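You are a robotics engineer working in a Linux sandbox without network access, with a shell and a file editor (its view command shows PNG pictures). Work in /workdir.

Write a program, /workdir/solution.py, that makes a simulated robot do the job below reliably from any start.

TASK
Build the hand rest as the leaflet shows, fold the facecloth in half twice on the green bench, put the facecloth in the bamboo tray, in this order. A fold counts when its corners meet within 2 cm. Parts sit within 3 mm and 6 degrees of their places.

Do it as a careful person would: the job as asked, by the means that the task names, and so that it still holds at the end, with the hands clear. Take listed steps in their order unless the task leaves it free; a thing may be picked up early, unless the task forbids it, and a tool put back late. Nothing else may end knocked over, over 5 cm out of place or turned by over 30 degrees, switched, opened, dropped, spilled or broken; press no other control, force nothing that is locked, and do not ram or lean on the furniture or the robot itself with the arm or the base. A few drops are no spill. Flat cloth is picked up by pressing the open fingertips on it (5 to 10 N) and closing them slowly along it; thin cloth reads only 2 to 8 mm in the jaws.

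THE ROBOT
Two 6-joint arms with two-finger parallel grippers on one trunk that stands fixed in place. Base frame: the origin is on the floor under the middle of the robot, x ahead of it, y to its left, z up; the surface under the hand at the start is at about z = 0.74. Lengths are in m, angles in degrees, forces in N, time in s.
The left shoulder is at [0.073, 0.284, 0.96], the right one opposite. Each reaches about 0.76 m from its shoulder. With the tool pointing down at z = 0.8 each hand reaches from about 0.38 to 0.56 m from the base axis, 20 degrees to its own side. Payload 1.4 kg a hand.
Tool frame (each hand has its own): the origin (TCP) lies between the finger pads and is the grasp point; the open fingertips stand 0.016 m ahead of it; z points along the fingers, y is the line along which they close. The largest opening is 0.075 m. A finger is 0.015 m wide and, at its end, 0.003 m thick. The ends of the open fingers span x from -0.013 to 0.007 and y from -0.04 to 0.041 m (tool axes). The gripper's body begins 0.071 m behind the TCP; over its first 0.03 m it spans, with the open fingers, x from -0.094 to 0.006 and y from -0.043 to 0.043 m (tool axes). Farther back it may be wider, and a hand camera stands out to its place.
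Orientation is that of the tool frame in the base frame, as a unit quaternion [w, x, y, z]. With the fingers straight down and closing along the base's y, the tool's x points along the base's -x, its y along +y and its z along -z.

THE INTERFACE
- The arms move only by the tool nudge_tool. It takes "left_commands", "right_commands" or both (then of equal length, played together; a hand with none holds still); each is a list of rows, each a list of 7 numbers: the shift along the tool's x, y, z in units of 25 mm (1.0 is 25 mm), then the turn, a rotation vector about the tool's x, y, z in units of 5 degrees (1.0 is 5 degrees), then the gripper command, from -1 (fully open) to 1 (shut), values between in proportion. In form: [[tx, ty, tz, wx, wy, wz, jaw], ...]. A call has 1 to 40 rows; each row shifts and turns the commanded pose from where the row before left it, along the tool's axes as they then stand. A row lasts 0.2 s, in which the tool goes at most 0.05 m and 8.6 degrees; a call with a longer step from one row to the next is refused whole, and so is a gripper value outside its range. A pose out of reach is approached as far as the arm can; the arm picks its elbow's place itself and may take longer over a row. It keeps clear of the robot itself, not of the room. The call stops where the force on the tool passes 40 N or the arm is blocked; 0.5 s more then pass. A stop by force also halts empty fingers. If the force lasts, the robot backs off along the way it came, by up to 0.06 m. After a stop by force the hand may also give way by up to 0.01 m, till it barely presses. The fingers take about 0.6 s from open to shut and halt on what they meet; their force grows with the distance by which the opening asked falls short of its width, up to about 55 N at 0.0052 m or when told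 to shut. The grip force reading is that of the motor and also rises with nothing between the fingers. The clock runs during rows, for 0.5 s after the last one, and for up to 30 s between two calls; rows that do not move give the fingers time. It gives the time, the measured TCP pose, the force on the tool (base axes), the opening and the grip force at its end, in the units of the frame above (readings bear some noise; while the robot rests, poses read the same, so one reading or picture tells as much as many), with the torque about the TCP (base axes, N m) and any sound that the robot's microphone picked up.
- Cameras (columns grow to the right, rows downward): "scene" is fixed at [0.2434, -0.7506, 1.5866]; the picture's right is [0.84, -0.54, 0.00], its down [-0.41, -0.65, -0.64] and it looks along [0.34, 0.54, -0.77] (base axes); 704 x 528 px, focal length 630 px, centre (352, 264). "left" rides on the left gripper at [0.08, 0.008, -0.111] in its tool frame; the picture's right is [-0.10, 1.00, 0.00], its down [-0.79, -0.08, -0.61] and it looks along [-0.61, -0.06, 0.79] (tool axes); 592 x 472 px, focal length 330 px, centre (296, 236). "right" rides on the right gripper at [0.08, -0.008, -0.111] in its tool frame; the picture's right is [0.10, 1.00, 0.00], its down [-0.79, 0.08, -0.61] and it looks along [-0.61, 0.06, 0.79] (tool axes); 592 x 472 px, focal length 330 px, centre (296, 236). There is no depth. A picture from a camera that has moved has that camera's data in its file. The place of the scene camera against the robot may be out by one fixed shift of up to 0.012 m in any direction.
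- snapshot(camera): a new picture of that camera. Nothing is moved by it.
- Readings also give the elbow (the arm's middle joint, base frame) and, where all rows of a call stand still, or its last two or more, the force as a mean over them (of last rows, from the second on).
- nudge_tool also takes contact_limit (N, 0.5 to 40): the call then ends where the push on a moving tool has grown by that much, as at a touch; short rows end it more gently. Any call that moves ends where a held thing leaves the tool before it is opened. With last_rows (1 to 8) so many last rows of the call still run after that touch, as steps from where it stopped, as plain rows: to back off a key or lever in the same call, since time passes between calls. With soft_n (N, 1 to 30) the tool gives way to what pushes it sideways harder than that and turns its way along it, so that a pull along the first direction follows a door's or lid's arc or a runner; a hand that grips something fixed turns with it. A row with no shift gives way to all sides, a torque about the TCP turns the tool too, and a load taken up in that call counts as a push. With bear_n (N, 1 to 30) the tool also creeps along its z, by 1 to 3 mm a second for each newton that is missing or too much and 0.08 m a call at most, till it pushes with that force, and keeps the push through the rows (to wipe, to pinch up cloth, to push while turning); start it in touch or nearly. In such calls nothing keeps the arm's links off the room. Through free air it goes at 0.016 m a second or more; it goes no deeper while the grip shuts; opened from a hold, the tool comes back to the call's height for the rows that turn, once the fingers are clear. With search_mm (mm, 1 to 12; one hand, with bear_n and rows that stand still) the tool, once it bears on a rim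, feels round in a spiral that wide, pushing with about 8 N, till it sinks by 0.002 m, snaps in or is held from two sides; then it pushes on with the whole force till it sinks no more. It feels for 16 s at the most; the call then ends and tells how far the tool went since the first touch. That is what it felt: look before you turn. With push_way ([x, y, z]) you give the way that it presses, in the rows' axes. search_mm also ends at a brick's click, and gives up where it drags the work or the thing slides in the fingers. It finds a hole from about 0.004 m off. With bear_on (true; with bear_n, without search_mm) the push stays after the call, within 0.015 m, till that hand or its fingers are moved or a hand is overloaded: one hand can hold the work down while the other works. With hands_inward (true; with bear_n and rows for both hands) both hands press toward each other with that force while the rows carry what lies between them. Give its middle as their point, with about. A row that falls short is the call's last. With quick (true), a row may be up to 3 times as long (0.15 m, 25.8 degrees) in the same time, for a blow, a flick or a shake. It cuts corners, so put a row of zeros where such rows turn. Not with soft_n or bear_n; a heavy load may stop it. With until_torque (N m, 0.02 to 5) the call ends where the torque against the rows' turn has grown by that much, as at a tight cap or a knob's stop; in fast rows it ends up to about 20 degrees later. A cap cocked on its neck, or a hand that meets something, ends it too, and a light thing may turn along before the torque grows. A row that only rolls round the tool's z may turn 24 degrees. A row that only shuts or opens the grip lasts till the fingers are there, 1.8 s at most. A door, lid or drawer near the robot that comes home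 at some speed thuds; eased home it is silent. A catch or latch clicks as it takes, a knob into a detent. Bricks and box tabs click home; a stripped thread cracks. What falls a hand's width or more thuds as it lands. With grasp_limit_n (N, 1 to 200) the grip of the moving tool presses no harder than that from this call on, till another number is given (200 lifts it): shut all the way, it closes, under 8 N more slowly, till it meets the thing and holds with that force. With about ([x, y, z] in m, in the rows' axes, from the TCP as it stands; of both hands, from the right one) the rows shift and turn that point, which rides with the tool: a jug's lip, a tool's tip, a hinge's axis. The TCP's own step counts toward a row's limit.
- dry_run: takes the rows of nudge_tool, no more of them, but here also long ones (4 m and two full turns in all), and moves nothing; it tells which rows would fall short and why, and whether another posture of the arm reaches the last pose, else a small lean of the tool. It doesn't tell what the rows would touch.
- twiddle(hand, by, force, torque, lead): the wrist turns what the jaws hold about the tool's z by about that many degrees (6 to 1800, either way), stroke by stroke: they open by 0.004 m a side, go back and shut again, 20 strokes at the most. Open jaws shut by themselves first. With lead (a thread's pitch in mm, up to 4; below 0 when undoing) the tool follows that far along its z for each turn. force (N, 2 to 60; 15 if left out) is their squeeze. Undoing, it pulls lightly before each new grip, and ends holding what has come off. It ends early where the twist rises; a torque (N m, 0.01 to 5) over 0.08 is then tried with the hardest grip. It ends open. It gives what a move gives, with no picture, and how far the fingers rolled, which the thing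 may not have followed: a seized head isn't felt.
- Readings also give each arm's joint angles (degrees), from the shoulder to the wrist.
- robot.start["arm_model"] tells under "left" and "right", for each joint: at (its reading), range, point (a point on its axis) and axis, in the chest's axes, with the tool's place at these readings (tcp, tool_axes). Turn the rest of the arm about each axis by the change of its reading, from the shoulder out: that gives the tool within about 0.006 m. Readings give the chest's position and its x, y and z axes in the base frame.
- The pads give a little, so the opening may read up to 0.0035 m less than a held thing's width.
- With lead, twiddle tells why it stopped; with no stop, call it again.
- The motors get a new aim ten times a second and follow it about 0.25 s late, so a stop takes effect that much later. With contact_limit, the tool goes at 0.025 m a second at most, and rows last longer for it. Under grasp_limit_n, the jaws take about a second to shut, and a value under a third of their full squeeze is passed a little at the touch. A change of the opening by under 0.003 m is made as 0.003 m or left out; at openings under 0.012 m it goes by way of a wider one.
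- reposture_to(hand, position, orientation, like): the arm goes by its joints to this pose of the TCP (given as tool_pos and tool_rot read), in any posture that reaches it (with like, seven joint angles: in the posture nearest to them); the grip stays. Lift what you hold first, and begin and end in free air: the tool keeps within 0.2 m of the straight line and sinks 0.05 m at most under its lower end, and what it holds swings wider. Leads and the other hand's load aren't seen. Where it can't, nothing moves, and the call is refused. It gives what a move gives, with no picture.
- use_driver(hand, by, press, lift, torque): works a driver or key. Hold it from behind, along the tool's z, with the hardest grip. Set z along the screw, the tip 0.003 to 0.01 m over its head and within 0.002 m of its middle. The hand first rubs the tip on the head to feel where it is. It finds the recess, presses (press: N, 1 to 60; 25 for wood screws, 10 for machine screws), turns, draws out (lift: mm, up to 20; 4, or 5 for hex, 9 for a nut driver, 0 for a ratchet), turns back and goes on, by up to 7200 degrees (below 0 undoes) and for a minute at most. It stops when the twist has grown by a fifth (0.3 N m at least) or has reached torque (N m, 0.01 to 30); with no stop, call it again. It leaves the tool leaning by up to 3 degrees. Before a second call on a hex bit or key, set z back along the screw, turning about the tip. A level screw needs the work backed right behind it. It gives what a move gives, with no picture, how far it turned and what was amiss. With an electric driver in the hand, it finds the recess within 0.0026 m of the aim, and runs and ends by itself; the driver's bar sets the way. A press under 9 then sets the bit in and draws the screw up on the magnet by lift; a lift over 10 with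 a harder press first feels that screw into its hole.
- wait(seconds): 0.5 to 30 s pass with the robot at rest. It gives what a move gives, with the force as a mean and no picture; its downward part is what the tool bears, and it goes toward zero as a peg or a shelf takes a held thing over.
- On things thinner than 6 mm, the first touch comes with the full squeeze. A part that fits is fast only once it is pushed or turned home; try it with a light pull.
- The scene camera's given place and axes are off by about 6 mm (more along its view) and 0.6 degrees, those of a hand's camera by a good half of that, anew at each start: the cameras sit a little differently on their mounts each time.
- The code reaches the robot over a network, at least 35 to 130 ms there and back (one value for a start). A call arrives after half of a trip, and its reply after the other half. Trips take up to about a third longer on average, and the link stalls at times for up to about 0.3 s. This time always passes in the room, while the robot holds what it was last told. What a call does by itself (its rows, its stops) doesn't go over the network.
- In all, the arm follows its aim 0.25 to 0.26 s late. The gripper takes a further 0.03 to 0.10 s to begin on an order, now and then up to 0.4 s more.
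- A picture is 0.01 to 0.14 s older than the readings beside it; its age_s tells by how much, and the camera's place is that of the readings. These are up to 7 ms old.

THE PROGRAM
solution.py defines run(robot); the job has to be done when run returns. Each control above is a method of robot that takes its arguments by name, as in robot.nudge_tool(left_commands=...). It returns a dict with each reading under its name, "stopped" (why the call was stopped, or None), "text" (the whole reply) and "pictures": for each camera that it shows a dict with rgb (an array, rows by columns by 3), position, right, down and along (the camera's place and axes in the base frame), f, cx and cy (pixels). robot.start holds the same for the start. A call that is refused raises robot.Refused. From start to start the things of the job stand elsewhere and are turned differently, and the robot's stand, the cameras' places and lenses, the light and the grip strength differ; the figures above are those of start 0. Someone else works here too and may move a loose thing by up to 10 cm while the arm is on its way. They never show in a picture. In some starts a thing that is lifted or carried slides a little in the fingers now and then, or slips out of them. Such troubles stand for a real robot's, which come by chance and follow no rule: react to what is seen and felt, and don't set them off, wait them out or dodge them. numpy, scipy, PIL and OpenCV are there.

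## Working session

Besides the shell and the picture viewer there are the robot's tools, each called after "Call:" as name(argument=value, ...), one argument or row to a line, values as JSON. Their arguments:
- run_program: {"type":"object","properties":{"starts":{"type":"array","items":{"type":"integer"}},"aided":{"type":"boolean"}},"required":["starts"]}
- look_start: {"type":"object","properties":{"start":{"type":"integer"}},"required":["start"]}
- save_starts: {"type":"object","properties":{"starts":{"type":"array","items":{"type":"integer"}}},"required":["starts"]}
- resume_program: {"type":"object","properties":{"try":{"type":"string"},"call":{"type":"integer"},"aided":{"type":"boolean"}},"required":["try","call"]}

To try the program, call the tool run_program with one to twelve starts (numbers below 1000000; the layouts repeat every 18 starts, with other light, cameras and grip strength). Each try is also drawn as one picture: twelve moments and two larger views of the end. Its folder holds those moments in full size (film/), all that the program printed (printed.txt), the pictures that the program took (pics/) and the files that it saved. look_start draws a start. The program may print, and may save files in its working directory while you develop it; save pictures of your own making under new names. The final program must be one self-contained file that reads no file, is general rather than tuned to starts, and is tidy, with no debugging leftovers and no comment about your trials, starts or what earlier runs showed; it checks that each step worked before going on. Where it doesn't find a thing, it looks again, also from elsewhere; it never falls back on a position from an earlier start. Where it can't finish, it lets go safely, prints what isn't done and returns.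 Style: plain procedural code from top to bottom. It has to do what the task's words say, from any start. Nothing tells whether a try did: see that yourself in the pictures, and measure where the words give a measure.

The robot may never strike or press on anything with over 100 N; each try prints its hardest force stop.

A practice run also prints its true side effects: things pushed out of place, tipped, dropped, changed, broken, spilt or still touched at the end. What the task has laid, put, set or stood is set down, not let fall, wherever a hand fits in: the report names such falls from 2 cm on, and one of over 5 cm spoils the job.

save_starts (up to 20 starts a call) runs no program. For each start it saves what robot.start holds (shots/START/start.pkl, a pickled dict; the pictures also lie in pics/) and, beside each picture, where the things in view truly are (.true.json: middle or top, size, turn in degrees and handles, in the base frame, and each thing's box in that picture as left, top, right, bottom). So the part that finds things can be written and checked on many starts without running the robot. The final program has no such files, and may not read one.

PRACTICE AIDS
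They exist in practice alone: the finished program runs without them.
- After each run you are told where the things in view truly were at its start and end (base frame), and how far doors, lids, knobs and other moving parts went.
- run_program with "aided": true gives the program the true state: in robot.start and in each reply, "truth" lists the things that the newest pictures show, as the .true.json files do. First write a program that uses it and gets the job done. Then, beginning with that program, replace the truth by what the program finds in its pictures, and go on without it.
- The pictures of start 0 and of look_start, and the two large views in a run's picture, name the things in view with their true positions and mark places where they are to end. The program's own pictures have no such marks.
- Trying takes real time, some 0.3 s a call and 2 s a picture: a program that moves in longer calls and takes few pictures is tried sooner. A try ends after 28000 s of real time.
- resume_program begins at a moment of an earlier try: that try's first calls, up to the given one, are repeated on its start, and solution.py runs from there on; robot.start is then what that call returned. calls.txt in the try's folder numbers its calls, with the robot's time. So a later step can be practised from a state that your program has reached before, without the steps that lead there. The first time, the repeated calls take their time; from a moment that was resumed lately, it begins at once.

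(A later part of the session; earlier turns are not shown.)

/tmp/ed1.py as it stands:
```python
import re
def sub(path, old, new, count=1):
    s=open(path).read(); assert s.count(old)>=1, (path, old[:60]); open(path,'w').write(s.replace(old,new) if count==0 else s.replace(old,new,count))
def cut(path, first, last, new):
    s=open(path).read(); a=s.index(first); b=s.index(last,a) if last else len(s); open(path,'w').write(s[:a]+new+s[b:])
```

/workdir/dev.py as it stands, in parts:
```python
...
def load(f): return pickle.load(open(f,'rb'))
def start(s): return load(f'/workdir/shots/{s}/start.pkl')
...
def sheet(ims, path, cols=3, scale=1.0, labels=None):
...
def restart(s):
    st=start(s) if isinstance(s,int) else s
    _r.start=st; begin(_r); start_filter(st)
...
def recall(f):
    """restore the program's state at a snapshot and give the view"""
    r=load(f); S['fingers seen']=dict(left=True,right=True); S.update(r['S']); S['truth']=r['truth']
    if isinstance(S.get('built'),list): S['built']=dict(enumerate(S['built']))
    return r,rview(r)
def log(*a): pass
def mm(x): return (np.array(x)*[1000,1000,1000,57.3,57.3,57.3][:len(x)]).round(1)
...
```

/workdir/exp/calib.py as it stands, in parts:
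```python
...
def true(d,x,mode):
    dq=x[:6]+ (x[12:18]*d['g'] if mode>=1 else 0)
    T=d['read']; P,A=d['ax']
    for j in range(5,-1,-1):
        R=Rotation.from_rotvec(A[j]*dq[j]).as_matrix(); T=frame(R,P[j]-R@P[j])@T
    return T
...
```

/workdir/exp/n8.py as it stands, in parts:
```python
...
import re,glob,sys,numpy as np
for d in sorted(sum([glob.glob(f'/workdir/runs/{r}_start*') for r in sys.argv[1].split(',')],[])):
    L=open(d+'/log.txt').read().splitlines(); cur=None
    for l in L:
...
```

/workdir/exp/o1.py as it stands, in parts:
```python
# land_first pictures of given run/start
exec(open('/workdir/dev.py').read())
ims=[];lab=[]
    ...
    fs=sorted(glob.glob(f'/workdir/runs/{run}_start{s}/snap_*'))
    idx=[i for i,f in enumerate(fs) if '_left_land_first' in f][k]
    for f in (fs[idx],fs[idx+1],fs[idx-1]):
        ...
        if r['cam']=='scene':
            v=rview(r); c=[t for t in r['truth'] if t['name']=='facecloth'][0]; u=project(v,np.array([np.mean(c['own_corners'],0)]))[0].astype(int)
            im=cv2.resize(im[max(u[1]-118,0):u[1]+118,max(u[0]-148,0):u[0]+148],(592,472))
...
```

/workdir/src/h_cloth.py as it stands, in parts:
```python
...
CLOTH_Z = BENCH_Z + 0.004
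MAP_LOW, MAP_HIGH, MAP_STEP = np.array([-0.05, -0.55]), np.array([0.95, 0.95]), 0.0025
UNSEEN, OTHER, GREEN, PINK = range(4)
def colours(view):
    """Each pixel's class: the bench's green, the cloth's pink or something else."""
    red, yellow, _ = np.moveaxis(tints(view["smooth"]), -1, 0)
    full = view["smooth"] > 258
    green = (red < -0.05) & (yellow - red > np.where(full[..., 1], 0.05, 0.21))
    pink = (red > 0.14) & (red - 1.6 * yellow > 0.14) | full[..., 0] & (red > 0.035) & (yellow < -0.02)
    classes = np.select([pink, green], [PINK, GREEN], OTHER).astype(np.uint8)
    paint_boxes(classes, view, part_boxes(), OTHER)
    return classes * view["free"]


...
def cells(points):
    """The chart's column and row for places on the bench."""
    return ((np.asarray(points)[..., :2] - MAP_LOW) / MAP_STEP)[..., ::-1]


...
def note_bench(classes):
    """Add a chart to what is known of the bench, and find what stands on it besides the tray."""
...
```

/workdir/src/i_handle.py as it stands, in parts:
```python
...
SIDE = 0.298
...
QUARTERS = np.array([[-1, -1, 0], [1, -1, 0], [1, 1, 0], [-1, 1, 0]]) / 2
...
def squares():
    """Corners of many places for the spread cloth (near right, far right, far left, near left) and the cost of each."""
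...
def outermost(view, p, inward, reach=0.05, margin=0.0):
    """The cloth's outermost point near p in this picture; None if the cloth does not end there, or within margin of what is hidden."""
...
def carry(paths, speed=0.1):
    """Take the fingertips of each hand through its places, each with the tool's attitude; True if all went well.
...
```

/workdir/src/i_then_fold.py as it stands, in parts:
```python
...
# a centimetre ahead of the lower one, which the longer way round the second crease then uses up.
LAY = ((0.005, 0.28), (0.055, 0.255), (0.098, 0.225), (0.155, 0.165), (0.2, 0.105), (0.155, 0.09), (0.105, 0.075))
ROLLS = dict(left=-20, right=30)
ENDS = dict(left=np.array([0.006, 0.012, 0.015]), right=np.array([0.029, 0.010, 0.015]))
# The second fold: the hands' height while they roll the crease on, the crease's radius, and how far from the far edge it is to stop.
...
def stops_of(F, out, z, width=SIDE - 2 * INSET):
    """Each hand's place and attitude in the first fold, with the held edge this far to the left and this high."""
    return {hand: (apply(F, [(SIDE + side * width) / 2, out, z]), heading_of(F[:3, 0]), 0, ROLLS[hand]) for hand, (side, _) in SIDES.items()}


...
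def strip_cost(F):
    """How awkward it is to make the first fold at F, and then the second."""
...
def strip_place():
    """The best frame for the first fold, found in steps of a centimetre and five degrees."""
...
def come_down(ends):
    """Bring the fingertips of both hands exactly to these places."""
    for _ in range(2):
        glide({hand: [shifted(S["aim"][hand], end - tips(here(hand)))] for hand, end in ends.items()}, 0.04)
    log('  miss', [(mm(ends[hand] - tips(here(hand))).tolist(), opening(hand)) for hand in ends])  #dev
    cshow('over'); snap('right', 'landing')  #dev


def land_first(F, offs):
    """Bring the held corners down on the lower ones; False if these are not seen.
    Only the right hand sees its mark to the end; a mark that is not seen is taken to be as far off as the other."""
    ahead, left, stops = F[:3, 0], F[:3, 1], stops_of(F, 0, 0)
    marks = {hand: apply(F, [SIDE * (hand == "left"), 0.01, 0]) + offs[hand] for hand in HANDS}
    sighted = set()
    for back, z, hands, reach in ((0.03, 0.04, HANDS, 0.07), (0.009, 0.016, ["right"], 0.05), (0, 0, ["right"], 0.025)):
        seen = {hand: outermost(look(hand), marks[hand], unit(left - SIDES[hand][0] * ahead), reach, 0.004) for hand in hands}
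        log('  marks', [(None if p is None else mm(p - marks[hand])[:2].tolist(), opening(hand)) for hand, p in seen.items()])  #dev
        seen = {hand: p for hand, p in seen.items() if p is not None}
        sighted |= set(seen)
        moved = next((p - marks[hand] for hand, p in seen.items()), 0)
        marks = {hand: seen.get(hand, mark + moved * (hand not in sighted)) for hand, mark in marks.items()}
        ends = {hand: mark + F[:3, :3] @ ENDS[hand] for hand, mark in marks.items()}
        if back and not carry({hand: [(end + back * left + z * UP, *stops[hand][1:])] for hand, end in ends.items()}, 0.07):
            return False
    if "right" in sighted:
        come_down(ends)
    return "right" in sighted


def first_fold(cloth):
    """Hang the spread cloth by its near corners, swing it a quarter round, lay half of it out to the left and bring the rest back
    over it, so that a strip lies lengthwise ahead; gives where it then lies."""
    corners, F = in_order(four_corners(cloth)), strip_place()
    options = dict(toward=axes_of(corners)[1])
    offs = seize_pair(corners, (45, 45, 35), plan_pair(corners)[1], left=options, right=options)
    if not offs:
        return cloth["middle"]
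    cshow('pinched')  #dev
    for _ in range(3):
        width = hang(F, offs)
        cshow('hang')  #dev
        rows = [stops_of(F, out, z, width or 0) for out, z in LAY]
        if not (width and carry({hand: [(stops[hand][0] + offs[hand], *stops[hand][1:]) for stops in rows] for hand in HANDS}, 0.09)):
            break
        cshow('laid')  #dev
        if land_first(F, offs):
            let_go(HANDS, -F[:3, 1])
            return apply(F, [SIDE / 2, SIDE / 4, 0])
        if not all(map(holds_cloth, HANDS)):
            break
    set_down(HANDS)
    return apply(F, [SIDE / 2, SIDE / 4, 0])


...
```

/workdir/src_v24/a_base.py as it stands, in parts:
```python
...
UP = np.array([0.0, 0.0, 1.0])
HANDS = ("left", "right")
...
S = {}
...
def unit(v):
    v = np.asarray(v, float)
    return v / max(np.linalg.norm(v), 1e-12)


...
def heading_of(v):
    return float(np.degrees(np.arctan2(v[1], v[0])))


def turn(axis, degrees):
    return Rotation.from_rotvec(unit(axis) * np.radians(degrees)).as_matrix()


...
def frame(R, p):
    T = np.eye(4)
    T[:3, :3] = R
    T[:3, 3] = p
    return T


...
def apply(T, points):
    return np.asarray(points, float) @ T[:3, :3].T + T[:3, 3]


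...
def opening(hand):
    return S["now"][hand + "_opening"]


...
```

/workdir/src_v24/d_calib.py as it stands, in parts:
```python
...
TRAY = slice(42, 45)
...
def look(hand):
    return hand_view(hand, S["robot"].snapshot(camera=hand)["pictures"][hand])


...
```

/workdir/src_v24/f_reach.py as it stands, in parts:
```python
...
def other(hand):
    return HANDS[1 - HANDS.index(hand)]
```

View /workdir/pics/a.png

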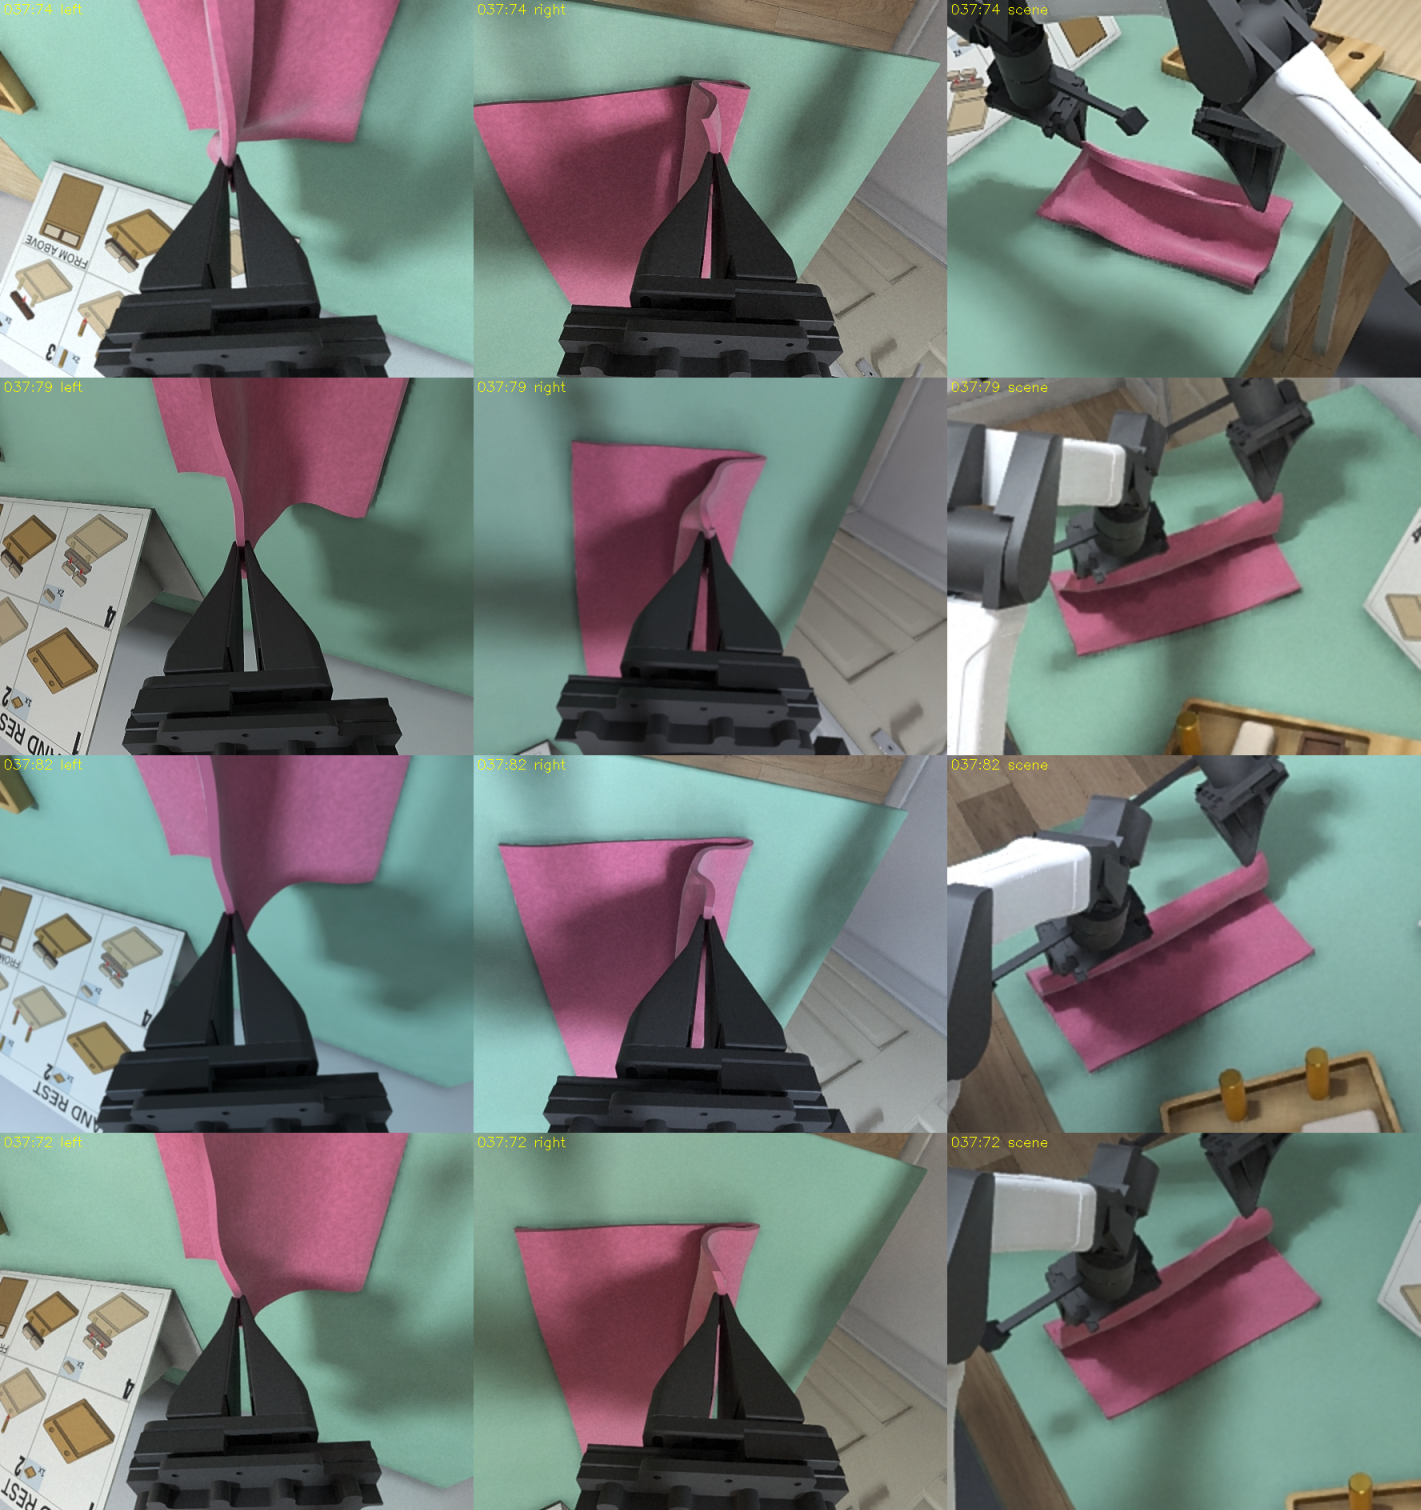

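```bash
cd /workdir && cat > exp/o2.py <<'E'
# left mark offline with several inward directions
exec(open('/workdir/dev.py').read())
import re
for d in sorted(sum([glob.glob(f'/workdir/runs/{r}_start*') for r in sys.argv[1].split(',')],[])):
    fs=sorted(glob.glob(d+'/snap_*')); L=open(d+'/log.txt').read().splitlines()
    strips=[(float(l[1:7]),[int(x) for x in re.search(r'\[(.*?)\]',l[9:])[1].split()]) for l in L if l[9:].startswith('strip')]
    for i,f in enumerate(fs):
        if '_left_land_first' not in f: continue
        r,v=recall(f); t=r['now']['t']; x,y,yaw=[s for tt,s in strips if tt<t][-1]
        F=frame(turn(UP,5*yaw),[0.01*x,0.01*y,CLOTH_Z]); ahead,left=F[:3,0],F[:3,1]
        c=[q for q in load(fs[i-1])['truth'] if q['name']=='facecloth']
        if not c: continue
        C=np.array(c[0]['own_corners']); low=C[np.argsort(C[:,2])[:2]]; true=low[(low@ahead).argmax()]
        mark=apply(F,[SIDE,0.01,0])
        out=[]
        for k in (1,1.6,2.2):
            p=outermost(v,mark,unit(k*left-ahead),0.075,0.004)
            out.append('   --  --' if p is None else '%5d%4d'%tuple(1000*(F[:3,:3].T@(p-true))[:2]))
        print(d[-12:].replace('_start','/')[-7:].ljust(8),'true%4d%4d |'%tuple(1000*(F[:3,:3].T@(true-mark))[:2]),*out)
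E
python3 exp/o2.py 036,037,038,039
```

```text
/036/54  true  -1  37 |    --  --    -3  -5    -3  -5
/036/56  true -18  -5 |     6  -7     6  -7     6  -7
/036/57  true  -9 -10 |    -2  -7    -2  -7    -2  -7
/036/58  true  -5   9 |     3 -12     3 -12     3 -12
/036/59  true -13   2 |    17 -11    17 -11    17 -11
/036/60  true   9 -13 |    -8  15    -8  15    -8  15
/036/62  true -27  10 |    --  --     8  -7     8  -7
/036/66  true   6  46 |    --  --    --  --    --  --
/036/68  true  17  18 |   -12   0   -12   0   -12   0
/036/70  true -21  -6 |     7  -3     7  -3     7  -3
/037/72  true  -5  -1 |     0   1     0   1     0   1
/037/74  true   2  11 |    --  --     5   0     5   0
/037/75  true   4  -2 |    -1  -1    -3  -3    -3  -3
/037/77  true  -8   3 |    14  -7    14  -7    14  -7
/037/78  true -19   3 |    --  --    --  --    -7  15
/037/79  true -31   1 |    --  --    10   3    10   3
/037/80  true -16 -15 |     8   0     8   0     8   0
/037/81  true  -2 -13 |    -4   2    -4   2    -4   2
/037/82  true  -9  -4 |    --  --     0  -1     0  -1
/037/84  true -18 -20 |    18  -3    18  -3    18  -3
/037/85  true   0   1 |    -4  -9    -4  -9    -4  -9
/037/86  true  30  19 |   -14   3   -14   3   -14   3
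038/101  true  16  43 |     7 -11     7 -11     7 -11
038/101  true  14  86 |    --  --    --  --    --  --
038/103  true -17 -14 |   -15  -3   -15  -3   -15  -3
038/105  true  26  59 |    --  --    --  --    --  --
038/106  true   7  37 |    --  --    --  --    --  --
/038/90  true   0  42 |    --  --    --  --    --  --
/038/90  true   4 -10 |    -5   4    -5   4    -5   4
/038/91  true  24  11 |     9  10     9  10   -13   4
/038/92  true -15  18 |     5  -3     5  -3     5  -3
/038/92  true   5  33 |    --  --    --  --     8  -3
/038/93  true  26  45 |    --  --    --  --    --  --
/038/93  true -23  -8 |    -6   4    -6   4    -6   4
/038/94  true  -4  20 |     8  -7     8  -7     8  -7
/038/94  true  -3  49 |    --  --    --  --    --  --
/038/96  true   2 -12 |   -10  19   -10  19   -10  19
/038/96  true  33  11 |   -13  18   -13  18   -13  18
/038/97  true  10  23 |    --  --    --  --     2  13
/038/97  true  -9   0 |     7   8     7   8     7   8
/038/99  true   1  -9 |    -4   2    -4   2    -4   2
/038/99  true  -3  20 |    -6   7    -6   7    -6   7
039/120  true   0  29 |    --  --     8  -3     8  -3
039/120  true  31  73 |    --  --    --  --    --  --
039/120  true  25  70 |    --  --    --  --    --  --
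039/120  true   9  45 |    --  --    --  --    --  --
039/121  true  28   8 |   -18   0   -18   0   -18   0
039/121  true  30  12 |   -17   0   -17   0   -17   0
039/122  true  11  25 |   -14   4   -14   4   -14   4
039/122  true   1 -16 |   -13   3   -13   3   -13   3
039/122  true  -5 -12 |    -7  -2    -7  -2    -7  -2
```

```bash
cd /workdir && python3 exp/n8.py 038,039 2>&1 | tail -45;  python3 exp/n8.py 036 2>&1 | tail -15
```

```text
38/101 top 16 low 29 dx 18  49 yaw  5 |L    21  31 R    38   7 |miss 18  2 13 | -7  0 -2 | 2.3 2.9 |F 17  14 N 18  -6
38/101 top -6 low 30 dx 16  23 yaw 14 |L    --  -- R    53  22 |miss 20  2 19 |-12 -1 -1 | 3.2 2.3 |F  7 -35 N  9 -18
38/103 top  3 low -7 dx-14   0 yaw  0 |L   -24 -21 R    18  14 |miss  2  0  1 | -2  0  1 | 3.5 2.6 |F  8   4 N  4  -3
38/105 top  6 low 40 dx 21  46 yaw  9 |L    --  -- R    70  12 |miss  4  0 -2 | -3 -1 -2 | 3.8 2.7 |F 18  53 N 13  54
38/106 top -8 low 21 dx  8  31 yaw  4 |L    --  -- R    38   5 |miss  3  1 -5 | -6  0  0 | 4.6 2.6 |F 13  31 N 12  32
038/90 top 38 low 21 dx -3  23 yaw  1 |L    --  -- R    -6  42 |miss  3  0  2 | -5 -3  0 | 3.6 3.8 |F  3  31 N 10   4
038/90 top 13 low 13 dx -7  34 yaw  2 |L     1  -5 R     0  -4 |miss  5  0  2 | -2  0  3 | 2.9 3.6 |F 10   7 N 15  -2
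038/91 top 17 low 52 dx 40  55 yaw  5 |L    36  24 R    19 -34 |miss  3  0  1 | -2  0  0 | 2.5 2.5 |F  5  20 N 17   0
038/92 top  6 low 10 dx-19  19 yaw  2 |L    -8  11 R    11 -11 |miss 12  3  0 |-13 -3 -1 | 2.7 2.5 |F  4   1 N  7  -3
038/92 top 27 low 19 dx -4  30 yaw  4 |L    --  -- R    20  12 |miss  7  2  4 | -9  0 -1 | 2.5 2.5 |F 26 -25 N 30 -47
038/93 top -4 low 45 dx 36  48 yaw  7 |L    --  -- R    51  15 |miss  6  3  9 | -2  0  4 | 2.7 2.5 |F -2  -3 N 11  -8
038/93 top 12 low-19 dx-15   7 yaw -6 |L   -21  -9 R   -20  17 |miss  3  0  3 | -4 -1  0 | 2.5 3.5 |F  9   3 N 15 -23
038/94 top  8 low  6 dx -3  13 yaw  3 |L     2  10 R     5   5 |miss  2  0  0 | -3 -1 -1 | 2.4 2.4 |F 13   3 N 13  -2
038/94 top 19 low  4 dx -6  25 yaw  2 |L    --  -- R     5  40 |miss  5  0  1 | -6 -2 -3 | 2.4 4.5 |F  5  -5 N 11 -13
038/96 top  4 low  5 dx-12  26 yaw -1 |L    -1   1 R     5   2 |miss  2 -1  1 | -4  0  0 | 2.4 2.4 |F  4   8 N 14  -4
038/96 top 20 low 31 dx 32  58 yaw  6 |L    21  29 R    19 -34 |miss  0  0  0 | -2 -1 -1 | 2.9 2.6 |F 15   4 N 14   4
038/97 top 19 low 30 dx 19  39 yaw  3 |L    --  -- R    25   2 |miss  5  0  5 | -6  2  4 | 2.5 2.5 |F 11   0 N 10  -9
038/97 top  3 low 15 dx -2  26 yaw  0 |L     1   9 R     3   2 |miss  5  2  1 | -5  0  1 | 3.1 2.8 |F 17   8 N 19 -12
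038/99 top 13 low  1 dx 12   8 yaw -1 |L     0  -9 R     6   0 |miss  2  0  2 | -2  0  2 | 2.4 3.2 |F 14   6 N 15   0
038/99 top 16 low -7 dx-17  10 yaw -1 |L   -14  23 R   -10  25 |miss  5  0  3 | -3  0  3 | 2.4 3.5 |F  8   1 N 21 -23
39/120 top 16 low 22 dx 10  41 yaw  5 |L    --  -- R    28   5 |miss 21  3 17 |-15 -3 -2 | 2.4 2.4 |F 19 -28 N 28 -37
39/120 top 29 low 68 dx 58  58 yaw 14 |L    --  -- R    83   0 |miss  3  3  7 | -6 -1 -1 | 4.3 2.4 |F -1 -28 N 14  48
39/120 top 24 low 32 dx  5  46 yaw  6 |L    --  -- R    38  20 |miss  4  4  2 | -7 -1 -1 | 2.4 3.0 |F 32 -19 N 43 -44
39/121 top 12 low 26 dx 19  42 yaw  4 |L     3   8 R    24  -4 |miss  3  0  1 | -3 -2  0 | 2.5 1.8 |F 12   1 N 14  -1
39/121 top  7 low 19 dx  8  32 yaw  5 |L     3  13 R    13 -18 |miss  8  3  4 | -6 -1  0 | 1.8 2.5 |F 14   0 N 12  -3
39/122 top  3 low 18 dx -6  32 yaw  2 |L    -3  26 R     5   7 |miss  0  5 -2 |  0  1  3 | 3.2 2.8 |F  5  -2 N 15 -12
39/122 top  2 low 13 dx -4  31 yaw -1 |L    -8 -15 R     9   6 |miss  4  0  6 | -2  0  2 | 2.4 3.0 |F  9   0 N 11  -7
39/122 top  0 low  9 dx-16  16 yaw -2 |L    -6 -15 R    -6   0 |miss 10  0 13 | -2  1  2 | 2.4 3.2 |F 14   3 N 16  -9
036/54 top 28 low -4 dx-12   1 yaw -2 |L    --  -- R    -1  50 |miss  5  0  2 | -5 -2 -1 | 2.1 3.3 |F 10  50 N 13   7
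036/56 top  5 low  5 dx-14  -1 yaw -1 |L    -8 -13 R     1  13 |miss  4  0  1 | -5 -1  1 | 2.3 2.3 |F 10   1 N 13 -11
036/57 top  3 low -1 dx-24   0 yaw -2 |L    -4 -21 R    -8   0 |miss  3  2  2 |  0  2  3 | 2.4 3.1 |F 12   3 N 12 -13
036/58 top  6 low  5 dx -3  14 yaw  2 |L     1  -3 R     9  -1 |miss  1  0  1 | -2 -1  0 | 2.3 2.3 |F 12   2 N 12  -2
036/59 top 24 low  2 dx-17   3 yaw -1 |L     4  -8 R     4  13 |miss 13  0  8 | -5 -1 -1 | 2.4 2.5 |F  6  -3 N 17 -26
036/60 top 20 low 25 dx  0  36 yaw  2 |L    11   0 R     6 -16 |miss  4  1  3 | -4  0  0 | 2.3 2.6 |F  8   3 N 16  -4
036/62 top 17 low-14 dx-29  -1 yaw -3 |L    --  -- R   -16  27 |miss  6  0  2 | -7  0 -2 | 2.5 2.7 |F 15  19 N 18 -16
036/66 top -2 low 36 dx 13  38 yaw  9 |L    --  -- R    45   2 |miss 14  3  1 |-13 -3 -3 | 4.1 3.2 |F  2  26 N  8  39
036/68 top-10 low 21 dx  5  38 yaw  4 |L     9  16 R    11 -26 |miss  5  4  0 | -3 -1  2 | 2.6 2.5 |F 13   7 N 20 -17
036/70 top 13 low  4 dx-13  13 yaw  0 |L    -8 -10 R     4   3 |miss 14 -2 13 | -6 -4  0 | 2.3 3.4 |F 10   2 N  9  -4
```

```bash
cd /workdir && ls shots | tr '\n' ' '; ls shots/17 shots/17/pics 2>/dev/null; ls -d runs/*start17 runs/*start35 runs/*start53 runs/*start71 2>/dev/null; cat > exp/o3.py <<'E'
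exec(open('/workdir/dev.py').read())
ims=[]
for s in sys.argv[1:]:
    st=start(int(s)); ims.append(np.asarray(st['pictures']['scene']['rgb'],np.uint8))
    for f in glob.glob(f'/workdir/shots/{s}/pics/*scene*.true.json'):
        T=json.load(open(f)); T=T if isinstance(T,list) else T.get('things',T)
        print(s,[(t['name'],np.round(t.get('centre',t.get('top',[0])),2).tolist(),t.get('size'),t.get('yaw')) for t in T if t['name'] not in ('brass leg','wrist cushion','walnut bridge')])
sheet(ims,'/workdir/pics/a.png',2,1.0,sys.argv[1:])
E
rm -f pics/a.png; python3 exp/o3.py 17 35
```

```text
0 1 10 11 12 13 14 15 16 17 2 3 4 5 6 7 8 9 shots/17:
pics
start.pkl

shots/17/pics:
000_left.json
000_left.png
000_left.true.json
000_right.json
000_right.png
000_right.true.json
000_scene.json
000_scene.png
000_scene.true.json
runs/008_start17
runs/011_start17
runs/012_start17
17 [('facecloth', [0.24, 0.62, 0.76], None, None), ('green bench', [0.38, 0.51, 0.74], [0.847, 0.695], -45.0), ('bamboo tray', [0.49, 0.08, 0.75], [0.216, 0.206], -46.0), ('hand rest leaflet', [0.59, 0.52, 0.87], [0.42, 0.193, 0.265], -63.0), ('bamboo tray', [0.51, 0.1, 0.75], [0.235, 0.286, 0.022], -46.0)]Traceback (most recent call last):
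  File "/workdir/exp/o3.py", line 4, in <module>
    st=start(int(s)); ims.append(np.asarray(st['pictures']['scene']['rgb'],np.uint8))
  File "<string>", line 6, in start
  File "<string>", line 5, in load
FileNotFoundError: [Errno 2] No such file or directory: '/workdir/shots/35/start.pkl'
```

View /workdir/pics/a.png

```text
The path /workdir/pics/a.png does not exist. Please provide a valid path.
```

```bash
cd /workdir && python3 exp/o3.py 17 1 4 15 | cut -c1-330; python3 -c "
import pickle
st=pickle.load(open('/workdir/shots/17/start.pkl','rb')); print({k:v for k,v in st.items() if 'pos' in k or 'chest' in k})"
```

```text
17 [('facecloth', [0.24, 0.62, 0.76], None, None), ('green bench', [0.38, 0.51, 0.74], [0.847, 0.695], -45.0), ('bamboo tray', [0.49, 0.08, 0.75], [0.216, 0.206], -46.0), ('hand rest leaflet', [0.59, 0.52, 0.87], [0.42, 0.193, 0.265], -63.0), ('bamboo tray', [0.51, 0.1, 0.75], [0.235, 0.286, 0.022], -46.0)]
1 [('facecloth', [0.49, 0.27, 0.76], None, None), ('green bench', [0.53, 0.05, 0.74], [0.847, 0.695], -90.0), ('bamboo tray', [0.44, -0.21, 0.75], [0.216, 0.206], 21.0), ('bamboo tray', [0.43, -0.18, 0.75], [0.235, 0.286, 0.022], 21.0)]
4 [('facecloth', [0.44, 0.22, 0.76], None, None), ('green bench', [0.53, 0.05, 0.74], [0.847, 0.695], -90.0), ('bamboo tray', [0.36, -0.26, 0.75], [0.216, 0.206], 7.0), ('bamboo tray', [0.36, -0.23, 0.75], [0.235, 0.286, 0.022], 7.0)]
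15 [('facecloth', [0.47, 0.19, 0.76], None, None), ('green bench', [0.48, -0.0, 0.74], [0.847, 0.695], -90.0), ('bamboo tray', [0.32, -0.27, 0.75], [0.216, 0.206], -152.0), ('bamboo tray', [0.33, -0.3, 0.75], [0.235, 0.286, 0.022], -152.0), ('hand rest leaflet', [0.67, -0.08, 0.87], [0.42, 0.193, 0.265], -91.0)]
{'left_tool_pos': [0.3044, 0.3162, 1.0039], 'right_tool_pos': [0.3162, -0.3475, 0.9554], 'chest position': [-0.0001, 0.0, 0.9601], 'chest axes': [[1.0, 0.0, 0.0], [0.0, 1.0, 0.0], [0.0, 0.0, 1.0]]}
```

View /workdir/pics/a.png

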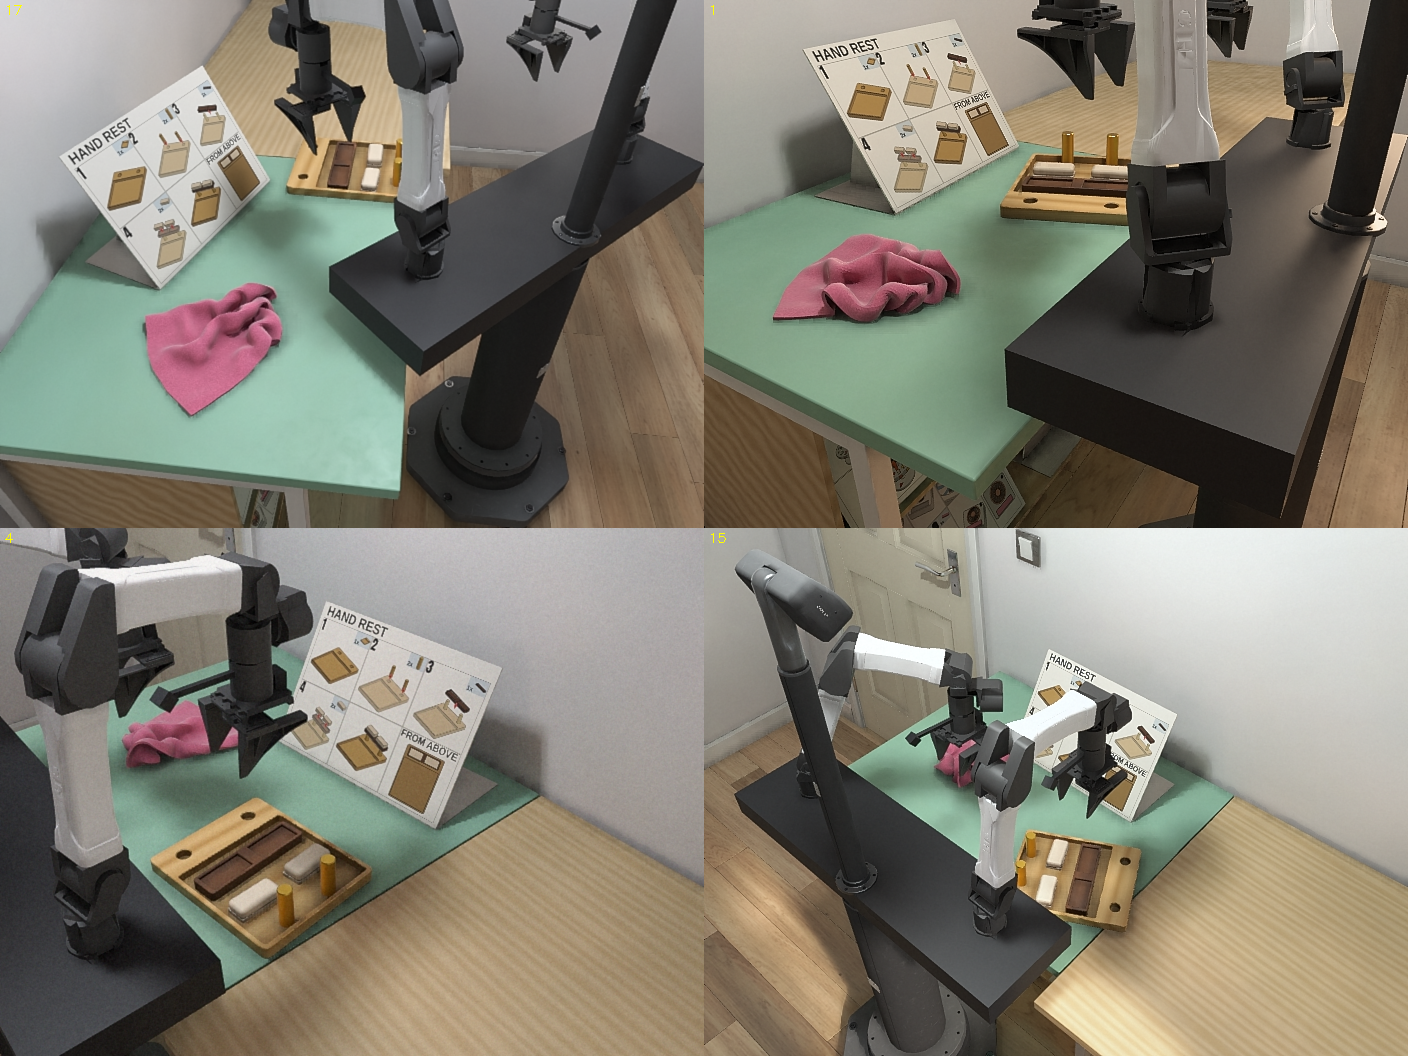

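```bash
cd /workdir && cp -r src src_v25 && cat > /tmp/e.py <<'E'
exec(open('/tmp/ed1.py').read())
f='/workdir/src/i_then_fold.py'
sub(f,"(0.2, 0.105), (0.155, 0.09), (0.105, 0.075))","(0.2, 0.105), (0.16, 0.09))")
sub(f,"right=np.array([0.029, 0.010, 0.015]))","right=np.array([0.028, 0.013, 0.015]))")
s=open(f).read()
a=s.index("def land_first"); b=s.index("def first_fold")
s=s[:a]+'''def land_first(F, offs):
    """Bring the held corners down on the lower ones, which each hand looks at while it can see its own; False if the near one is not seen.
    A corner that is not seen is taken to lie as far ahead of its usual place as the other."""
    ahead, left, stops = F[:3, 0], F[:3, 1], stops_of(F, 0, 0)
    usual = {hand: apply(F, [(SIDE - 0.008) * (hand == "left"), 0.01, 0]) + offs[hand] for hand in HANDS}
    marks, sighted, inward = dict(usual), {}, dict(left=unit(2.2 * left - ahead), right=unit(left + ahead))
    for hands, reach, back, z in ((["left"], 0.1, 0.083, 0.06), (HANDS, 0.075, 0.03, 0.04), (["right"], 0.05, 0.009, 0.016), (["right"], 0.025, 0, 0)):
        seen = {hand: outermost(look(hand), marks[hand], inward[hand], reach, 0.004) for hand in hands}
        log('  marks', {hand[0]: (None if p is None else mm(F[:3, :3].T @ (p - usual[hand]))[:2].round().tolist(), opening(hand)) for hand, p in seen.items()})  #dev
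        sighted.update({hand: p for hand, p in seen.items() if p is not None})
        moved = next(((p - usual[hand]) @ ahead for hand, p in sighted.items()), 0)
        marks = {hand: sighted.get(hand, usual[hand] + moved * ahead) for hand in HANDS}
        ends = {hand: mark + F[:3, :3] @ ENDS[hand] for hand, mark in marks.items()}
        ends["right"] += 0.5 * np.clip((marks["right"] - usual["right"]) @ left, 0, 0.04) * left
        if back and not carry({hand: [(end + back * left + z * UP, *stops[hand][1:])] for hand, end in ends.items()}, 0.07):
            return False
    if "right" in sighted:
        come_down(ends)
    return "right" in sighted


'''+s[b:]
open(f,'w').write(s)
sub('/workdir/src/h_cloth.py',"pink = (red > 0.14) & (red - 1.6 * yellow > 0.14) | full[..., 0] & (red > 0.035) & (yellow < -0.02)","pink = np.minimum(red, red - 1.6 * yellow) > np.where(full[..., 0], 0.02, 0.14)")
E
python3 /tmp/e.py && cat > exp/o4.py <<'E'
exec(open('/workdir/dev.py').read())
import time
for s in range(18):
    restart(s); st=start(s); S.update(loose=[],glimpsed=[],mistaken=[],built={},bamboo={},bench=0,cloth=None)
    T=[json.load(open(f)) for f in glob.glob(f'/workdir/shots/{s}/pics/*.true.json')]; T=sum([t if isinstance(t,list) else t.get('things',t) for t in T],[])
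    t=[t for t in T if t['name']=='bamboo tray' and len(t.get('size') or [])==3][0]; S['x'][TRAY]=[*t['centre'][:2],np.radians(t['yaw'])]
    b=[t for t in T if t['name']=='green bench'][0]; l=[t for t in T if t['name']=='hand rest leaflet']
    m=np.ones((int((MAP_HIGH-MAP_LOW)[0]/MAP_STEP),int((MAP_HIGH-MAP_LOW)[1]/MAP_STEP)),np.uint8)*OTHER
    def poly(t,val): cv2.fillConvexPoly(m,np.round(cells(apply(frame(turn(UP,t['yaw']),[*(t.get('centre') or t['top'])[:2],0]),QUARTERS*[*t['size'][:2],0]))).astype(np.int32),int(val))
    poly(b,GREEN); poly(t,OTHER)
    if l: poly(l[0],OTHER)
    note_bench(m); S['bamboo']={'left':1}
    P,c=squares(); t0=time.time(); F=strip_place()
    print(s,bool(l),'square',round(c.min()),P[c.argmin()].mean(0)[:2].round(2),'strip',round(strip_cost(F)),F[:2,3].round(2),round(heading_of(F[:3,0])),round(time.time()-t0,1))
E
python3 exp/o4.py
```

```text
0 False square 15 [0.43 0.  ] strip 151 [ 0.3  -0.06] 10 2.7
1 False square 43 [0.43 0.23] strip 241 [0.3  0.15] 5 2.5
2 False square 35 [0.46 0.08] strip 196 [0.32 0.03] 5 2.2
3 False square 21 [0.44 0.09] strip 159 [ 0.3  -0.02] 5 1.4
4 False square 30 [0.44 0.17] strip 221 [0.32 0.1 ] 5 2.6
5 False square 27 [0.44 0.15] strip 206 [0.32 0.08] 5 3.0
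6 False square 15 [0.43 0.  ] strip 151 [ 0.3  -0.06] 10 2.6
7 True square 23 [0.44 0.11] strip 153 [ 0.3  -0.04] 10 2.2
8 False square 27 [0.44 0.15] strip 206 [0.32 0.08] 5 3.2
9 True square 20 [0.44 0.06] strip 157 [ 0.31 -0.05] 15 3.0
10 False square 45 [0.47 0.13] strip 195 [ 0.32 -0.02] 5 2.1
11 True square 48 [0.43 0.25] strip 326 [0.28 0.17] 5 4.3Traceback (most recent call last):
  File "/workdir/exp/o4.py", line 6, in <module>
    t=[t for t in T if t['name']=='bamboo tray' and len(t.get('size') or [])==3][0]; S['x'][TRAY]=[*t['centre'][:2],np.radians(t['yaw'])]
      ~~~~~~~~~~~~~~~~~~~~~~~~~~~~~~~~~~~~~~~~~~~~~~~~~~~~~~~~~~~~~~~~~~~~~~~~~~^^^
IndexError: list index out of range
```

```bash
cd /workdir && sed -i 's/for s in range(18):/for s in map(int,sys.argv[1:]):/' exp/o4.py && python3 exp/o4.py 13 14 15 17 2>&1 | tail -8; python3 exp/o4.py 16 17 2>&1 | tail -2
```

```text
13 True square 15 [0.43 0.02] strip 148 [ 0.29 -0.03] 5 1.9
14 False square 45 [0.47 0.13] strip 195 [ 0.32 -0.02] 5 2.2
15 True square 95 [0.42 0.19] strip 247 [0.3  0.15] 5 2.8
17 True square 1018 [0.41 0.47] strip 1861 [0.3  0.04] 5 1.8
16 False square 21 [0.44 0.09] strip 171 [0.31 0.  ] 5 3.6
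17 True square 1018 [0.41 0.47] strip 1861 [0.3  0.04] 5 1.8
```

```bash
cd /workdir && grep -h "target" runs/03[5-9]_*/log.txt | awk '{print $NF}' | sort -n | tail -8 | tr '\n' ' '; cat src/c_things.py src/d_calib.py; ls runs/039_start121 | grep -v snap_ ; tail -30 runs/039_start121/printed.txt
```

```text
99 99 100 129 134 134 204 409 

# ---------------------------------------------------------------- the kit (each frame in the middle of its part)

BENCH_Z = 0.74
TRAY_SIZE = (0.235, 0.286, 0.022)
WELL_SIZE, WELL_MIDDLE, WELL_FLOOR = (0.219, 0.209), (0.0, -0.031), -0.004
HOLES, HOLE_WIDTH = ((-0.0697, 0.1105), (0.0697, 0.1105)), 0.0243
POCKETS, POCKET_SIZE = ((-0.0507, 0.0), (0.0507, 0.0)), (0.0813, 0.0396)
SIZE = dict(leg=(0.0228, 0.0228, 0.070), bridge=(0.198, 0.0495, 0.019), cushion=(0.080, 0.038, 0.024))

TRAY_EDGES = join(
    edge(ring(TRAY_SIZE[:2], 0.0115, 0.0099)), edge(ring((0.234, 0.2855), 0.0115, -0.011), facing=1),
    edge(ring(WELL_SIZE, 0.006, 0.0098, WELL_MIDDLE), bright=1),
    *[edge(ring((HOLE_WIDTH, HOLE_WIDTH), HOLE_WIDTH / 2, 0.0095, hole), bright=1) for hole in HOLES])
TOP_EDGES = dict(bridge=join(*[edge(ring(POCKET_SIZE, 0.0, 0.008, pocket, 0.003), bright=1) for pocket in POCKETS]),
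                 cushion=edge(ring(SIZE["cushion"][:2], 0.003, -0.007, step=0.003), facing=1, bright=-1))


def body(size, layers):
    """Points on a convex part, from its layers: height, inset and corner radius."""
    angles = [way(a) for a in np.arange(0, 360, 10) + 5]
    return np.array([np.sign(d) * [size[0] / 2 - inset - r, size[1] / 2 - inset - r, 0] + r * d + z * UP
                     for z, inset, r in layers for d in angles])


SURFACE = dict(
    leg=body(SIZE["leg"], [(s * z, inset, 0.0114 - inset) for s in (-1, 1) for z, inset in ((0.035, 0.0015), (0.0335, 0))]),
    bridge=body(SIZE["bridge"], [(-0.0095, 0, 0.005), (0.0088, 0, 0.005), (0.0095, 0.0007, 0.0043)]),
    cushion=body(SIZE["cushion"], [(-0.0115, 0.0002, 0.003), (-0.007, 0, 0.003), (0.006, 0.0006, 0.006),
                                   (0.009, 0.0015, 0.005), (0.011, 0.004, 0.003), (0.0117, 0.007, 0.0)]))


def edges_of(kind, squeeze=1.0):
    """The edges of a part as a function of the eye's place; squeeze: the share of its width left in a grip."""
    scale = np.array([1.0, squeeze, 1.0])

    def edges(eye):
        outline = silhouette(SURFACE[kind] * scale, eye, 0.002 if kind == "leg" else 0.003)
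        if kind in TOP_EDGES and eye[2] > 0.02:
            return join(outline, dict(TOP_EDGES[kind], p=TOP_EDGES[kind]["p"] * scale))
        return outline
    return edges


# The places in the order of the leaflet: the part, its middle in the tray's frame and how deep it sinks in.
SEATS = [("leg", (*HOLES[0], 0.031), 0.015), ("leg", (*HOLES[1], 0.031), 0.015), ("bridge", (0.0, HOLES[0][1], 0.065), 0.0105),
         ("cushion", (POCKETS[0][0], HOLES[0][1], 0.081), 0.0055), ("cushion", (POCKETS[1][0], HOLES[0][1], 0.081), 0.0055)]
TRAY_BOXES = [((0, 0.108, 0), (0.235, 0.070, 0.022)), ((0, -0.139, 0), (0.235, 0.008, 0.022)), ((0, 0, -0.0075), (0.235, 0.286, 0.007)),
              ((-0.1135, 0, 0), (0.008, 0.286, 0.022)), ((0.1135, 0, 0), (0.008, 0.286, 0.022))]
REST_BOX = ((0.0, HOLES[0][1], 0.041), (*SIZE["bridge"][:2], 0.104))


# ---------------------------------------------------------------- where the hands truly are
# A Kalman filter keeps, for each arm, the errors of its joint readings, of its base, of its camera's mount and
# a rest that changes with the posture; and the tray's place. Every picture of the tray improves them.

JOINTS, BASE, MOUNT, REST = slice(0, 6), slice(6, 9), slice(9, 15), slice(15, 21)
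ARM = dict(left=slice(0, 21), right=slice(21, 42))
TRAY = slice(42, 45)
REST_DOUBT = spread(0.0015, 0.0015, 0.0015, 0.3, 0.3, 0.3)
FIT_DOUBT = spread(0.0003, 0.0003, 0.0004, 0.12, 0.12, 0.05)


def true_pose(hand, T, x=None):
    """Where the tool is when it reads T."""
    x = (S["x"] if x is None else x)[ARM[hand]]
    T, rest = bent(hand, T, x[JOINTS]), nudge(x[REST])
    return frame(rest[:3, :3] @ T[:3, :3], T[:3, 3] + x[BASE] + rest[:3, 3])


def reading_for(hand, goal):
    """What the tool reads when it truly is at goal."""
    T = goal
    for _ in range(3):
        T = goal @ inverse(true_pose(hand, T)) @ T
    return T


def here(hand):
    return true_pose(hand, pose(hand))


def mount(hand, x=None):
    return S["mount"][hand] @ nudge((S["x"] if x is None else x)[ARM[hand]][MOUNT])


def tray(x=None):
    px, py, yaw = (S["x"] if x is None else x)[TRAY]
    return frame(turn(UP, np.degrees(yaw)), [px, py, BENCH_Z + TRAY_SIZE[2] / 2])


def loosen(part, doubt, keep=1.0):
    """Let a part of the filter's state fade toward zero and grow less sure."""
    S["x"][part] *= keep
    S["P"][part, :] *= keep
    S["P"][:, part] *= keep
    S["P"][part, part] += doubt


def sensitivity(place, x):
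    """How the pose place(x) changes with each entry of the state."""
    T = place(x)
    return np.column_stack([offset(T, place(x + 1e-6 * e)) / 1e-6 for e in np.eye(len(x))])


def learn(view, edges, place, blockers=(), start=None, need=0.6, hop=0.0, tries=10):
    """Fit a shape whose pose in the camera should be place(state); a good fit improves the state."""
    x, P = S["x"], S["P"]
    H = sensitivity(place, x)
    doubt, T = H @ P @ H.T + FIT_DOUBT, view["T"] @ place(x)
    fit = best_fit(view, edges, T, doubt, blockers, tries, max(0.85, need), hop=hop) if start is None else \
        fit_edges(view, edges, start, doubt, blockers, (2.5, 1.5, 1.0), T)
    fit["good"] = fit["share"] > need and fit["count"] >= 40
    if fit["good"]:
        gain = P @ H.T @ np.linalg.inv(doubt)
        error = offset(T, fit["T"])
        wanted = place(x) @ nudge(H @ gain @ error + offset(T @ nudge(error), fit["T"]))
        S["x"] = x + gain @ error
        S["x"] = S["x"] + gain @ offset(place(S["x"]), wanted)
        S["P"] = P - gain @ (doubt - fit["doubt"]) @ gain.T
    return fit


def start_filter(start):
    arm_doubt = np.concatenate([np.full(6, np.radians(2.3)) ** 2, np.full(3, 0.008) ** 2,
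                                np.diag(spread(0.002, 0.002, 0.0035, 0.2, 0.2, 0.2)), np.diag(REST_DOUBT)])
    S["x"], S["P"] = np.zeros(45), np.diag(np.concatenate([arm_doubt, arm_doubt, np.ones(3)]))
    S["mount"] = {hand: inverse(pose(hand)) @ view_of(start["pictures"][hand])["T"] for hand in HANDS}
    S["looked"], S["fingers seen"] = {hand: pose(hand) for hand in HANDS}, {hand: False for hand in HANDS}


def placed(view):
    """Give a hand's picture the best known place of its camera."""
    view["tool"] = true_pose(view["hand"], view["read"])
    view["T"] = view["tool"] @ mount(view["hand"])
    return view


def hand_view(hand, picture):
    moved = offset(S["looked"][hand], pose(hand))
    keep = np.exp(-np.linalg.norm(moved[:3]) / 0.25 - np.linalg.norm(moved[3:]) / 1.2 - 0.01)
    first = ARM[hand].start
    loosen(slice(first + REST.start, first + REST.stop), (1 - keep ** 2) * REST_DOUBT, keep)
    S["looked"][hand] = pose(hand)
    view = dict(view_of(picture), hand=hand, read=pose(hand))
    if not S["fingers seen"][hand] and opening(hand) > 0.07:
        S["fingers seen"][hand] = learn(dict(view, T=S["mount"][hand]), finger_edges(opening(hand)),
                                        lambda x: inverse(mount(hand, x)), need=0.9)["good"]
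    mask_gripper(view, mount(hand), opening(hand))
    return placed(view)


def look(hand):
    return hand_view(hand, S["robot"].snapshot(camera=hand)["pictures"][hand])


def see_tray(view, blockers=(), start=None, need=0.7, tries=10):
    """Fit the tray in a hand's picture and learn from it."""
    hand = view["hand"]
    loosen(TRAY, np.diag([0.0002, 0.0002, 0.001]) ** 2)
    fit = learn(view, TRAY_EDGES, lambda x: inverse(true_pose(hand, view["read"], x) @ mount(hand, x)) @ tray(x),
                blockers, start, need, 0.007, tries)
    placed(view)
    return fit


def feel_bench(hand, height):
    """Learn from fingertips that bear on something at this height."""
    def tip_height(x):
        return apply(true_pose(hand, pose(hand), x), [0, 0, TIP])[2]
    H = np.array([tip_height(S["x"] + 1e-6 * e) - tip_height(S["x"]) for e in np.eye(len(S["x"]))]) / 1e-6
    gain = S["P"] @ H / (H @ S["P"] @ H + 0.004 ** 2)
    S["x"] = S["x"] + gain * (height - tip_height(S["x"]))
    S["P"] = S["P"] - np.outer(gain, H @ S["P"])
calls.pkl
calls.txt
film
film.png
log.txt
pics
printed.txt
solution.py
Not done: build the hand rest, fold the facecloth twice, put the facecloth in the tray (the folds did not come out right).
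```

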